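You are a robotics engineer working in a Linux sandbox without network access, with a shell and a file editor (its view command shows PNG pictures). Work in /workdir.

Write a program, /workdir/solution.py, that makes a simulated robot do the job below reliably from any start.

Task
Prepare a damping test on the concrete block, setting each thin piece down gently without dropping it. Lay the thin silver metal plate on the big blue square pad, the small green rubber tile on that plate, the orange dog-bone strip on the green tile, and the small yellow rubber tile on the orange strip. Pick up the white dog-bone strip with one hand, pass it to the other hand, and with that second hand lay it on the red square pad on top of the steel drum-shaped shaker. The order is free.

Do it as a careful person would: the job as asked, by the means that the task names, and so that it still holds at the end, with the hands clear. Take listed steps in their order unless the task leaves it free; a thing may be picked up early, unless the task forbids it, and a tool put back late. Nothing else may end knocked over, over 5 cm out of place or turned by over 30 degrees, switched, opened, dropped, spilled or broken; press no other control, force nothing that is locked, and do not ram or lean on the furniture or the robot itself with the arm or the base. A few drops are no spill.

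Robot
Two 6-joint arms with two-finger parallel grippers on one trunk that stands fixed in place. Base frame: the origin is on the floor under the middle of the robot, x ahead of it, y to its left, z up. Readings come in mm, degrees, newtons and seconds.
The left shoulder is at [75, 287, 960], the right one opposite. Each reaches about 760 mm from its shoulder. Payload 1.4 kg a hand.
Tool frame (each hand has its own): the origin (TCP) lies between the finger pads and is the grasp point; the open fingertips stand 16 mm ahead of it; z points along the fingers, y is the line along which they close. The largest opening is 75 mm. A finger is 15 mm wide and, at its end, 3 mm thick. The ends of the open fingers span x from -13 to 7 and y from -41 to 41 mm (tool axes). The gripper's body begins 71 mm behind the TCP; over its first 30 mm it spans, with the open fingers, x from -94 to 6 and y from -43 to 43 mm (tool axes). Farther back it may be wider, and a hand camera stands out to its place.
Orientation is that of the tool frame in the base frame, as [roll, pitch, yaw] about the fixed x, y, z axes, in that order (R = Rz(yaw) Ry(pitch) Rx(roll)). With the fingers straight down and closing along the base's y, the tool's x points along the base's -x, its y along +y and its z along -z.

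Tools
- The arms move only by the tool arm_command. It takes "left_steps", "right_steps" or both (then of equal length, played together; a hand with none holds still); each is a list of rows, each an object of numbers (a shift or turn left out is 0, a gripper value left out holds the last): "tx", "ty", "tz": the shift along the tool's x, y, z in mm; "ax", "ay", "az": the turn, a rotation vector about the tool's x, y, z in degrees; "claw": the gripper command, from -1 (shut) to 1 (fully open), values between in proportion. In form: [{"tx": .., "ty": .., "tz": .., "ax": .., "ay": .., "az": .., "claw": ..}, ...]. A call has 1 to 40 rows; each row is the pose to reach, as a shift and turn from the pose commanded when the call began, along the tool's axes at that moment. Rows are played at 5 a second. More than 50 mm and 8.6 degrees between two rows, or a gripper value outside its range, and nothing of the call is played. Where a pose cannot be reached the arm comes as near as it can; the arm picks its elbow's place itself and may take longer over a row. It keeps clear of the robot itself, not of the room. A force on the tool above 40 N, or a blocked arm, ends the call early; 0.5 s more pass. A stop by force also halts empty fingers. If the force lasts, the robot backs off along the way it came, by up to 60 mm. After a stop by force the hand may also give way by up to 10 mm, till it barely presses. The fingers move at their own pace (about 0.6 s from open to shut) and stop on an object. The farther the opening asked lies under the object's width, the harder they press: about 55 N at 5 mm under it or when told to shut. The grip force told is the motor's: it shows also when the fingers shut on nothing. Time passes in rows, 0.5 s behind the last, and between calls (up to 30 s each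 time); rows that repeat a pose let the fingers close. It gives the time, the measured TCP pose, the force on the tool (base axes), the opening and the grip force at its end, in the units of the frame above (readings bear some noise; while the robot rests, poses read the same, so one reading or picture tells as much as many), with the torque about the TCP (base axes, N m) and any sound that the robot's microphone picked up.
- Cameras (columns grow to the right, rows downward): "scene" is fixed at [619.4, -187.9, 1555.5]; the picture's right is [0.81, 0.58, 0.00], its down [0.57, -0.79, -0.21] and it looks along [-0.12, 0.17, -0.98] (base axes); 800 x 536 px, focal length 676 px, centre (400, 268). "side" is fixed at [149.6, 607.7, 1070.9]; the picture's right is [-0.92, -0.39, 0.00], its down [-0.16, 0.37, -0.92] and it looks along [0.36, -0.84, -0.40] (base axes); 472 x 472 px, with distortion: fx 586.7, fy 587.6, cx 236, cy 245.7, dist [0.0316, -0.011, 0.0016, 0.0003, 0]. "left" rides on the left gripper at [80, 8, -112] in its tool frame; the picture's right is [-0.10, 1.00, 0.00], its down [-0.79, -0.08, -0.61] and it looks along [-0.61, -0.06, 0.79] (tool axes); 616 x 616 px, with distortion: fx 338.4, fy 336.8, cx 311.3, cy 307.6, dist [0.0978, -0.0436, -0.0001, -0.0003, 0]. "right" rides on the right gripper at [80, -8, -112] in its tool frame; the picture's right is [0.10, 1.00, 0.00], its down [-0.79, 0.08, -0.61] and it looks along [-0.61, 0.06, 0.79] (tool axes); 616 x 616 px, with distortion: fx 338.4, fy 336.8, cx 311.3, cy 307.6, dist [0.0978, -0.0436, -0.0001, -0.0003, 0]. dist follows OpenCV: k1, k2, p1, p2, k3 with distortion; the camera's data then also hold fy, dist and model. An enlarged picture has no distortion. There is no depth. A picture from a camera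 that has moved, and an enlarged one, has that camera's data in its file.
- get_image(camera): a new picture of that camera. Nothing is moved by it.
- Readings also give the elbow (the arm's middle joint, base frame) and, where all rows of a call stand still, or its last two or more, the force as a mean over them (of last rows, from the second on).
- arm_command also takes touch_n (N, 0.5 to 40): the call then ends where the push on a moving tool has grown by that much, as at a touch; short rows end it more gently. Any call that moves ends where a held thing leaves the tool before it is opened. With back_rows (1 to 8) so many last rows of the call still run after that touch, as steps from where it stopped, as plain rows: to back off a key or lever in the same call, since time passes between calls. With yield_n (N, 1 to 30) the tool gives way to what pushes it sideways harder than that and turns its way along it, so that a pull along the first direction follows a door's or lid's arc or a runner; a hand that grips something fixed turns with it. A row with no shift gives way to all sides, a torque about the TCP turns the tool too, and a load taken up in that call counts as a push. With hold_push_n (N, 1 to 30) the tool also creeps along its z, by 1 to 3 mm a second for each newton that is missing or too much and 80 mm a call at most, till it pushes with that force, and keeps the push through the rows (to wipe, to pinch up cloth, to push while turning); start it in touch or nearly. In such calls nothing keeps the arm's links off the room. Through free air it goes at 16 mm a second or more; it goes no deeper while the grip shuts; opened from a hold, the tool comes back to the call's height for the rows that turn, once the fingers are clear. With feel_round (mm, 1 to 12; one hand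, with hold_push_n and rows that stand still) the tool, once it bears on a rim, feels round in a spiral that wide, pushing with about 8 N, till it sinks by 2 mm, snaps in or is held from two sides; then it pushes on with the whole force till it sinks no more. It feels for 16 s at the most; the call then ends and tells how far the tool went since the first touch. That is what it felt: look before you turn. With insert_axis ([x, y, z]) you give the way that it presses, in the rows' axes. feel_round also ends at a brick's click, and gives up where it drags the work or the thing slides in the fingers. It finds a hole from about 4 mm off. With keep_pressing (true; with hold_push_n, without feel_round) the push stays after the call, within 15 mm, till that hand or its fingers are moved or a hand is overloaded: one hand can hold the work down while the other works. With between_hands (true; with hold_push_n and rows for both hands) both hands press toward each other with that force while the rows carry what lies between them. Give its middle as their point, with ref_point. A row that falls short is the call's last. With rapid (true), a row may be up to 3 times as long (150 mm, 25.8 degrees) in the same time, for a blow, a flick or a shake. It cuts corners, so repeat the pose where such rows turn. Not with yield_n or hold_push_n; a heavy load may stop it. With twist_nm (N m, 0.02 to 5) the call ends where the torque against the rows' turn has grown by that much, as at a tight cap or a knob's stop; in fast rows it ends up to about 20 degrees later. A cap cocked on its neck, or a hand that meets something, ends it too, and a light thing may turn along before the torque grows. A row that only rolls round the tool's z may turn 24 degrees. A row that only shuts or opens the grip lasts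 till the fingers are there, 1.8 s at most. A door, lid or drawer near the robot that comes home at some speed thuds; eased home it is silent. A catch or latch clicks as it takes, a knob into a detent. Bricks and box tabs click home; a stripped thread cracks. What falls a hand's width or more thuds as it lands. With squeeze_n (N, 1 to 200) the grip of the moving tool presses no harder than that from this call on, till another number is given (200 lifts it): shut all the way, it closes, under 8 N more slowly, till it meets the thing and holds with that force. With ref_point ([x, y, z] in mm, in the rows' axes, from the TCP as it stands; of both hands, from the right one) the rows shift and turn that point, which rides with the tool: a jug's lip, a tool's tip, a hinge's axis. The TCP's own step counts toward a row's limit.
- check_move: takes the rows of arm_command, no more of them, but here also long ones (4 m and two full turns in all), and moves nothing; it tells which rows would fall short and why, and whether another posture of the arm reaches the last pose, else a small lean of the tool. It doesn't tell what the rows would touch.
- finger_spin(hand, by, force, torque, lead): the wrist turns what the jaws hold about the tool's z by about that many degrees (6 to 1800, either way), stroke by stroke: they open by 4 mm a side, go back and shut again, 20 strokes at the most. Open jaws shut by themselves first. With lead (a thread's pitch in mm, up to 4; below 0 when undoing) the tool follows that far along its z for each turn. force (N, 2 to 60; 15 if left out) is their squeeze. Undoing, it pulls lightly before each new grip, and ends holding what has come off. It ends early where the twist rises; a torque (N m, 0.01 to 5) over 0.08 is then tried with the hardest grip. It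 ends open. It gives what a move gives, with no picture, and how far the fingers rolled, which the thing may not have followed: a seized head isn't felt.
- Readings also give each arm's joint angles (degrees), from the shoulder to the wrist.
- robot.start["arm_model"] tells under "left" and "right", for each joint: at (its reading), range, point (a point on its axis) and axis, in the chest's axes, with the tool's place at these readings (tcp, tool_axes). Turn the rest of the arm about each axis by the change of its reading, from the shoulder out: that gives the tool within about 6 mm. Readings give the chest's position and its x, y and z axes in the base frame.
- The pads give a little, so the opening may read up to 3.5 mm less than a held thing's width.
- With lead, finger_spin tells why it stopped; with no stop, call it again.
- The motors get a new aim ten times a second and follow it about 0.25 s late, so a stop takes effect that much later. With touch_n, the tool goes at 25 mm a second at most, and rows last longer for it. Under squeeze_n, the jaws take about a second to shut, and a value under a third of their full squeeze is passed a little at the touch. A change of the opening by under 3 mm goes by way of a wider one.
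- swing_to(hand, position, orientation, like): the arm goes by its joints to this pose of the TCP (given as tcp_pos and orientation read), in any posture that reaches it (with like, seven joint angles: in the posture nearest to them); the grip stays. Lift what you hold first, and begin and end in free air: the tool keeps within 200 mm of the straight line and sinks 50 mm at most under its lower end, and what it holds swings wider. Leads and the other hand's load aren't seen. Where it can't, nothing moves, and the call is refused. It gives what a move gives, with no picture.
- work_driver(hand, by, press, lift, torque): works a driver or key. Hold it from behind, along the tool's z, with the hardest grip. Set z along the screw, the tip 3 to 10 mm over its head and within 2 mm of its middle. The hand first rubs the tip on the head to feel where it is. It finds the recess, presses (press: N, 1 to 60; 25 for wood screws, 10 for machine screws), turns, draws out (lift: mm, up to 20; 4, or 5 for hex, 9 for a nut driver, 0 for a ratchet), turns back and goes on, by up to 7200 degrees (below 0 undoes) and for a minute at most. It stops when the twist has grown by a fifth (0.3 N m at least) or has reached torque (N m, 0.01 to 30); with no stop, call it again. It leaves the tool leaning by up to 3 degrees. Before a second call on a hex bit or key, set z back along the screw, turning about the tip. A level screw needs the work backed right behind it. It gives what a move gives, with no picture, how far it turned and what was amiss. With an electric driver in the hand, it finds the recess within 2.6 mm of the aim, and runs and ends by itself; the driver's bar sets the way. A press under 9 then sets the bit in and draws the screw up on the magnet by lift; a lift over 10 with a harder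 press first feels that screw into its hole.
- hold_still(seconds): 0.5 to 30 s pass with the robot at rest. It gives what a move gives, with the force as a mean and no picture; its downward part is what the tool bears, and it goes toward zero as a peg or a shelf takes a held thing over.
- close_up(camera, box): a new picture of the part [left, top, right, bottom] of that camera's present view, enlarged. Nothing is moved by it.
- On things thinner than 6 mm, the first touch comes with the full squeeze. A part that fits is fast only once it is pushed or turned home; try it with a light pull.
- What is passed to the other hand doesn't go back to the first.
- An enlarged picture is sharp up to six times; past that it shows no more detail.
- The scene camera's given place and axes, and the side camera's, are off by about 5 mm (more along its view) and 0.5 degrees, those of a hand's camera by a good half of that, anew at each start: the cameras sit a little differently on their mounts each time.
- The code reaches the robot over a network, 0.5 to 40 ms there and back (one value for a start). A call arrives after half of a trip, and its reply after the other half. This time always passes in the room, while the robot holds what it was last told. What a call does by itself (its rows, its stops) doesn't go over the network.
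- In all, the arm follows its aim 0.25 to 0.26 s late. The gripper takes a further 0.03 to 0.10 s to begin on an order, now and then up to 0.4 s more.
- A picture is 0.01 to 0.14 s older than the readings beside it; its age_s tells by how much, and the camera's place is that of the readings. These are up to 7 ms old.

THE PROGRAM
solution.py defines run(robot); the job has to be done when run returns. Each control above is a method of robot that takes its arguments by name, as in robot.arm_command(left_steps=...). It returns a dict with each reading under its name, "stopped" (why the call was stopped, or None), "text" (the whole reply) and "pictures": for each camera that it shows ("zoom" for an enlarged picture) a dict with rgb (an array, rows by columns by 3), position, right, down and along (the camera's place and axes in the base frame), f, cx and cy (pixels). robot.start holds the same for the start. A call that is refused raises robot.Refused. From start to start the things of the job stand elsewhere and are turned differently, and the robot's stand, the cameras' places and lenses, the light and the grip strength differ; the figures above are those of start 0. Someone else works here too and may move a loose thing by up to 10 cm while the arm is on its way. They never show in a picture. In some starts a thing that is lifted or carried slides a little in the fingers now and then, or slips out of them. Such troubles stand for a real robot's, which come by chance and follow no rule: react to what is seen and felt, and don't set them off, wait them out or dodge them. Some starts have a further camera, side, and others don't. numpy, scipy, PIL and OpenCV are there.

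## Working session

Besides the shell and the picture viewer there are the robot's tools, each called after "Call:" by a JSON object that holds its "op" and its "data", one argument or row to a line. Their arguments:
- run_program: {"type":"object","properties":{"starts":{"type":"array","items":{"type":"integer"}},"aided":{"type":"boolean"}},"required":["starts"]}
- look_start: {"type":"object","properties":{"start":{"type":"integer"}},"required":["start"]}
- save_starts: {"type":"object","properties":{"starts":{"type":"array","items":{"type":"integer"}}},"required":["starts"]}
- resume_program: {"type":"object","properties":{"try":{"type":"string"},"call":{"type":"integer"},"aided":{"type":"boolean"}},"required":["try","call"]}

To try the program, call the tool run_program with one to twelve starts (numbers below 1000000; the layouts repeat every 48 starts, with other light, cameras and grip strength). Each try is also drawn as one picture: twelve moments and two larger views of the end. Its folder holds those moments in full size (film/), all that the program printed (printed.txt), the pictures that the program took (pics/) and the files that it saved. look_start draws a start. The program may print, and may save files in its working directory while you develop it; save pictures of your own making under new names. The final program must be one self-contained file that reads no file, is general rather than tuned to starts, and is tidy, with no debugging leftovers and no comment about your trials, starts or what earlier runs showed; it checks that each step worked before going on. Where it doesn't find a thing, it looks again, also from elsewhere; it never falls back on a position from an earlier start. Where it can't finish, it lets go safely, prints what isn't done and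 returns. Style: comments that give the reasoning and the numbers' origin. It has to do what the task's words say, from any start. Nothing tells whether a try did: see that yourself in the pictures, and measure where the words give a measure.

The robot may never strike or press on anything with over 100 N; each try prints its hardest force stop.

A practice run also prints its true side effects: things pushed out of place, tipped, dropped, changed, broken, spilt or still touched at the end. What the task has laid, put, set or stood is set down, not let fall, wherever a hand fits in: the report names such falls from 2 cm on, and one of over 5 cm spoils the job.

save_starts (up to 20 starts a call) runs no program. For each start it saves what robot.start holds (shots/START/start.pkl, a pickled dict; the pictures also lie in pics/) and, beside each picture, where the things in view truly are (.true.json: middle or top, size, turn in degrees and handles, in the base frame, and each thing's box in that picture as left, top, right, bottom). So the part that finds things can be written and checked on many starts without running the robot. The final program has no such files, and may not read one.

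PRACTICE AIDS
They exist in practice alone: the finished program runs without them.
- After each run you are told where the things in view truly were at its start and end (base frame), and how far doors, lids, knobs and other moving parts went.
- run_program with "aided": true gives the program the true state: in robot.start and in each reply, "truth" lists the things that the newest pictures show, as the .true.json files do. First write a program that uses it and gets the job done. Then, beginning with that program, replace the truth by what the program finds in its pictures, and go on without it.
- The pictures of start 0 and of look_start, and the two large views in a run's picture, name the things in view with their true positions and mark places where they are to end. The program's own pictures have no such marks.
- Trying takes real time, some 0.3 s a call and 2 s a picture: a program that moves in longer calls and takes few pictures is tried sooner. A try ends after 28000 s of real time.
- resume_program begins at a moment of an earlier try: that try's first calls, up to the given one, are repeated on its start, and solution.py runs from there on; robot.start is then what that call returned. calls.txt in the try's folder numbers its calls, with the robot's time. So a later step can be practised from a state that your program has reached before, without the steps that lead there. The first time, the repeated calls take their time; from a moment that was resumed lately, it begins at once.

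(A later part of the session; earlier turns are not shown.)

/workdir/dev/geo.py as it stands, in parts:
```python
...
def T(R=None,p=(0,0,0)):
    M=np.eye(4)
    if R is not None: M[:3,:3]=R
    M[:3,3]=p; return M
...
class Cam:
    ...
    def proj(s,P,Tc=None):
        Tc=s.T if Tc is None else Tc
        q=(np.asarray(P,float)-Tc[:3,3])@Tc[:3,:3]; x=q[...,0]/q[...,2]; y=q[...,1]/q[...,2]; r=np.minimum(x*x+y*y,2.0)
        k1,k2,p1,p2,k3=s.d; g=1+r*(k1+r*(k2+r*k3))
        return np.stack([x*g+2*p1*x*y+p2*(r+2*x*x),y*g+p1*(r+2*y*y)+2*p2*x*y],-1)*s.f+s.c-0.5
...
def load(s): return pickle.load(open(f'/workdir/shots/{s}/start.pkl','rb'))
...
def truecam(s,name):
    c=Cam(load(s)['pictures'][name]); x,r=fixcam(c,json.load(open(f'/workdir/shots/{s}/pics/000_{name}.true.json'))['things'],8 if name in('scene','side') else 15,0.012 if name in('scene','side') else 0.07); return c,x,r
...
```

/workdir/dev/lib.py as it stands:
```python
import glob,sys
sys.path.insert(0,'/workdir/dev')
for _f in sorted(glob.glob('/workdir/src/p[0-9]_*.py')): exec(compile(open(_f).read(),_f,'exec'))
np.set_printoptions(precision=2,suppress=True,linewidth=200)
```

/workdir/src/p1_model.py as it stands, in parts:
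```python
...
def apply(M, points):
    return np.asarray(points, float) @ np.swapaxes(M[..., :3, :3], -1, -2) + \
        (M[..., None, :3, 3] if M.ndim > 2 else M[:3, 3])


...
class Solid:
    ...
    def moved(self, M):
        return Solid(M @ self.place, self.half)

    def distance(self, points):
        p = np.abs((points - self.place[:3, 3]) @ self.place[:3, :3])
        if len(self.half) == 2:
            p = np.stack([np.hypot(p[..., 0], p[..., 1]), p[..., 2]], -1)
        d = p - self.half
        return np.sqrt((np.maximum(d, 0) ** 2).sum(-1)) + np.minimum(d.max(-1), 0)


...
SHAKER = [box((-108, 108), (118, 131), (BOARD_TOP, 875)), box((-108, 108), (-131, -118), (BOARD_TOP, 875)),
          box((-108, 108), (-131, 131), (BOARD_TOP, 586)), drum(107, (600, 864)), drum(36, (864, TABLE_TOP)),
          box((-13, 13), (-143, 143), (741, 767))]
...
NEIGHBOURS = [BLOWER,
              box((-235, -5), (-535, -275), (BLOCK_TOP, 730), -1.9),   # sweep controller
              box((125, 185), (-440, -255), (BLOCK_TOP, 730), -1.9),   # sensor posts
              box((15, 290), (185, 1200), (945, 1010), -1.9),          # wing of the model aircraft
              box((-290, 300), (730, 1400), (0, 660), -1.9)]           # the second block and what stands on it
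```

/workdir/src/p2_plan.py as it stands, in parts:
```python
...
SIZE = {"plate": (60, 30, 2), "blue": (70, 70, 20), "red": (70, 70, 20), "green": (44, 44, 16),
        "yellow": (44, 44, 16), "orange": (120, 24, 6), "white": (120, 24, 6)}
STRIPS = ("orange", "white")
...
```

View /tmp/m.png

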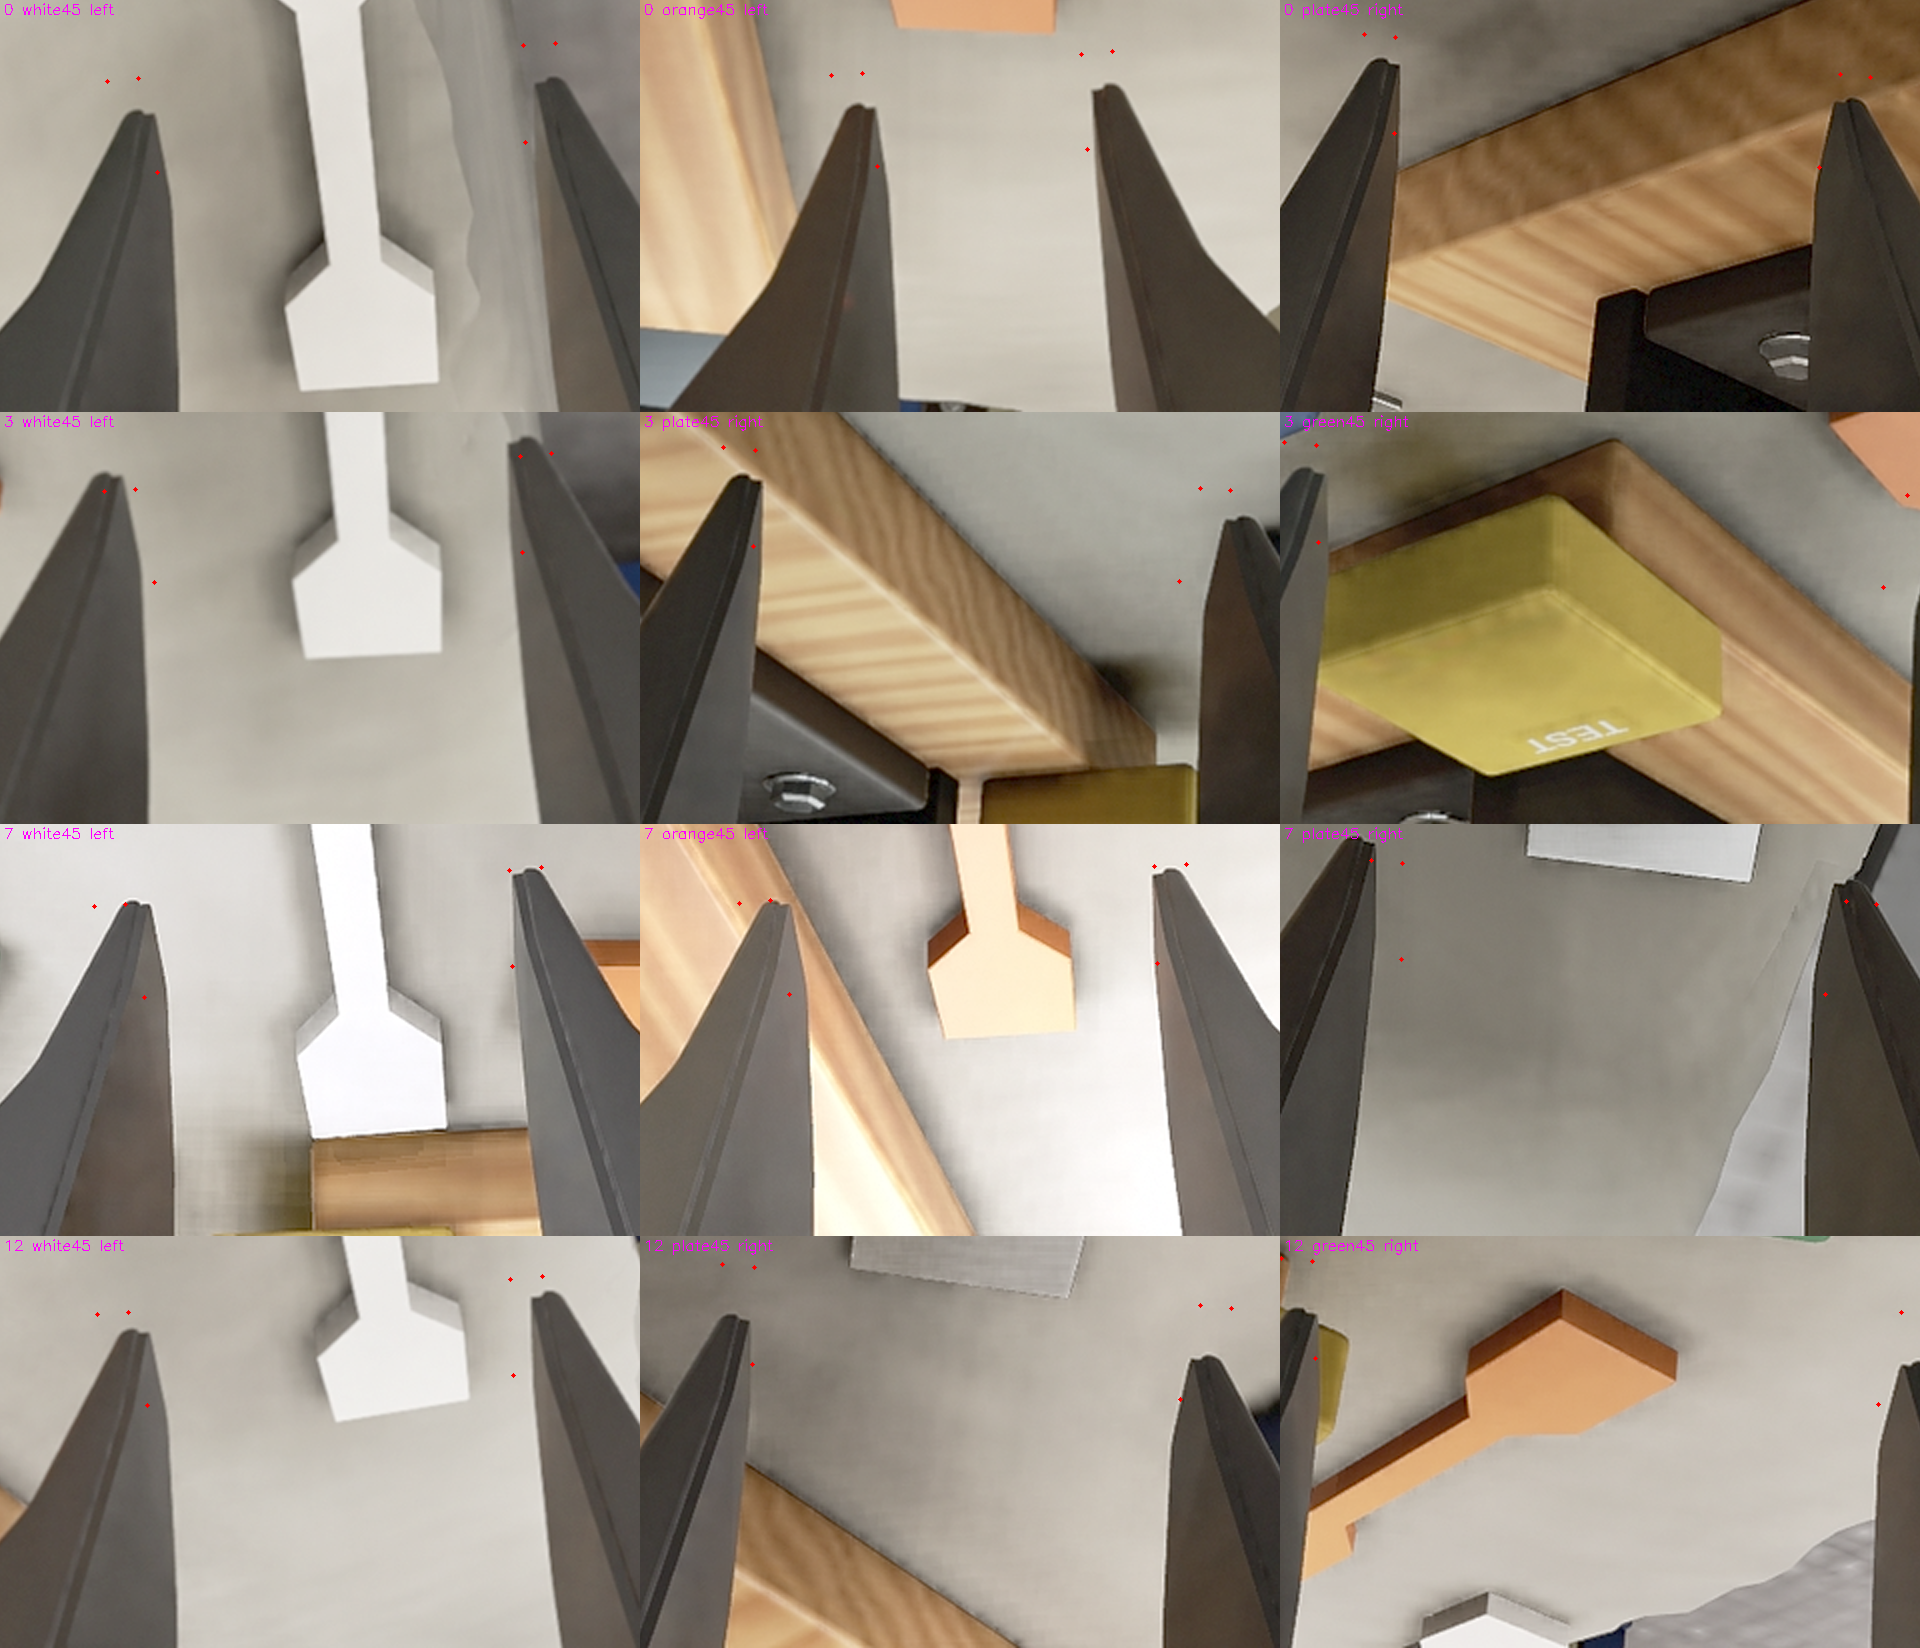

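```bash
cd /workdir; cat > dev/colstat.py <<'E'
from lib import *
import geo,pickle
LAY=pickle.load(open('/workdir/dev/layouts.pkl','rb'))
rows=[]
for s in range(60):
    B,P=LAY[s%48]
    for cam in('scene','left','right'):
        try: c,x,r=geo.truecam(s,cam)
        except Exception as e: continue
        if len(r)<12 or np.median(abs(r))>0.8: continue
        H,W=c.rgb.shape[:2]; eye=c.T[:3,3]
        rig=[x.moved(B) for x in SHAKER+NEIGHBOURS]
        def col(pts):
            t=np.linspace(0.02,1,150)[:,None,None]; ray=pts+(eye-pts)*t
            ok=np.min([x.distance(ray).min(0) for x in rig],0)>3
            uv=c.proj(pts).round().astype(int); ok&=(uv[:,0]>0)&(uv[:,0]<W)&(uv[:,1]>0)&(uv[:,1]<(H if cam=='scene' else 255))
            return c.rgb[uv[ok,1],uv[ok,0]].astype(float)
        g=np.stack(np.meshgrid(np.arange(-230,260,12.),np.arange(-260,270,12.),[550.]),-1).reshape(-1,3); g=g[(abs(g[:,0])>145)|(abs(g[:,1])>182)]
        con=col(apply(B,g))
        if len(con)<20: continue
        con=np.median(con,0); d={'con':con[None],'img':c.rgb[::8,::8].reshape(-1,3).astype(float)}
        for n,M in P.items():
            z=SIZE[n][2]
            pts=[(x,y,z) for x in((-52,-48,-44,-40,40,44,48,52) if n in STRIPS else(-12,-6,0,6,12)) for y in(-6,0,6)]
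            d[n]=col(apply(M,pts))
        d['wood']=col(apply(B,[(x,y,572) for x in(-128,-120) for y in range(-160,100,5)]+[(x,y,572) for y in(145,160) for x in range(-90,120,5)]))
        rows.append((s,cam,d))
pickle.dump(rows,open('/tmp/cols.pkl','wb'))
im=np.full((1000,1800,3),255,np.uint8)
CC=dict(red=(255,0,0),blue=(0,0,255),green=(0,160,0),yellow=(200,200,0),orange=(255,120,0),white=(0,200,200),wood=(120,70,30),plate=(120,120,120),con=(255,0,255))
for s,cam,d in rows:
    for n in CC:
        v=d[n]
        if len(v)<1: continue
        if n!='wood': v=np.median(v,0)[None]
        else: v=v[::12]
        for k,ref in enumerate((np.ones(3),d['con'][0]/d['con'][0].mean())):
            u=(v+8)/ref; a=(u[:,0]-u[:,1])/u.mean(1); b=((u[:,0]+u[:,1])/2-u[:,2])/u.mean(1)
            for x,y in zip(a,b): cv2.circle(im,(int(400+900*k+x*330),int(550-y*330)),2,CC[n][::-1],-1)
for k in(0,1):
    for t in np.arange(-1,1.6,.5): cv2.line(im,(int(400+900*k+t*330),0),(int(400+900*k+t*330),1000),(220,220,220)); cv2.line(im,(900*k,int(550-t*330)),(900*k+899,int(550-t*330)),(220,220,220))
cv2.imwrite('/tmp/m.png',im)
r=np.array([np.median(d['white'],0).mean()/d['con'].mean() for s,c,d in rows if len(d['white'])]); print(len(rows),np.percentile(r,[0,2,5,25,50,75,100]))
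print(np.percentile([d['con'].mean() for s,c,d in rows],[0,5,50,95,100]))
E
cd dev; python3 colstat.py
```

```text
170 [1.29 1.33 1.37 1.55 1.64 1.76 2.05]
[ 90.67 114.48 141.33 176.68 197.  ]
```

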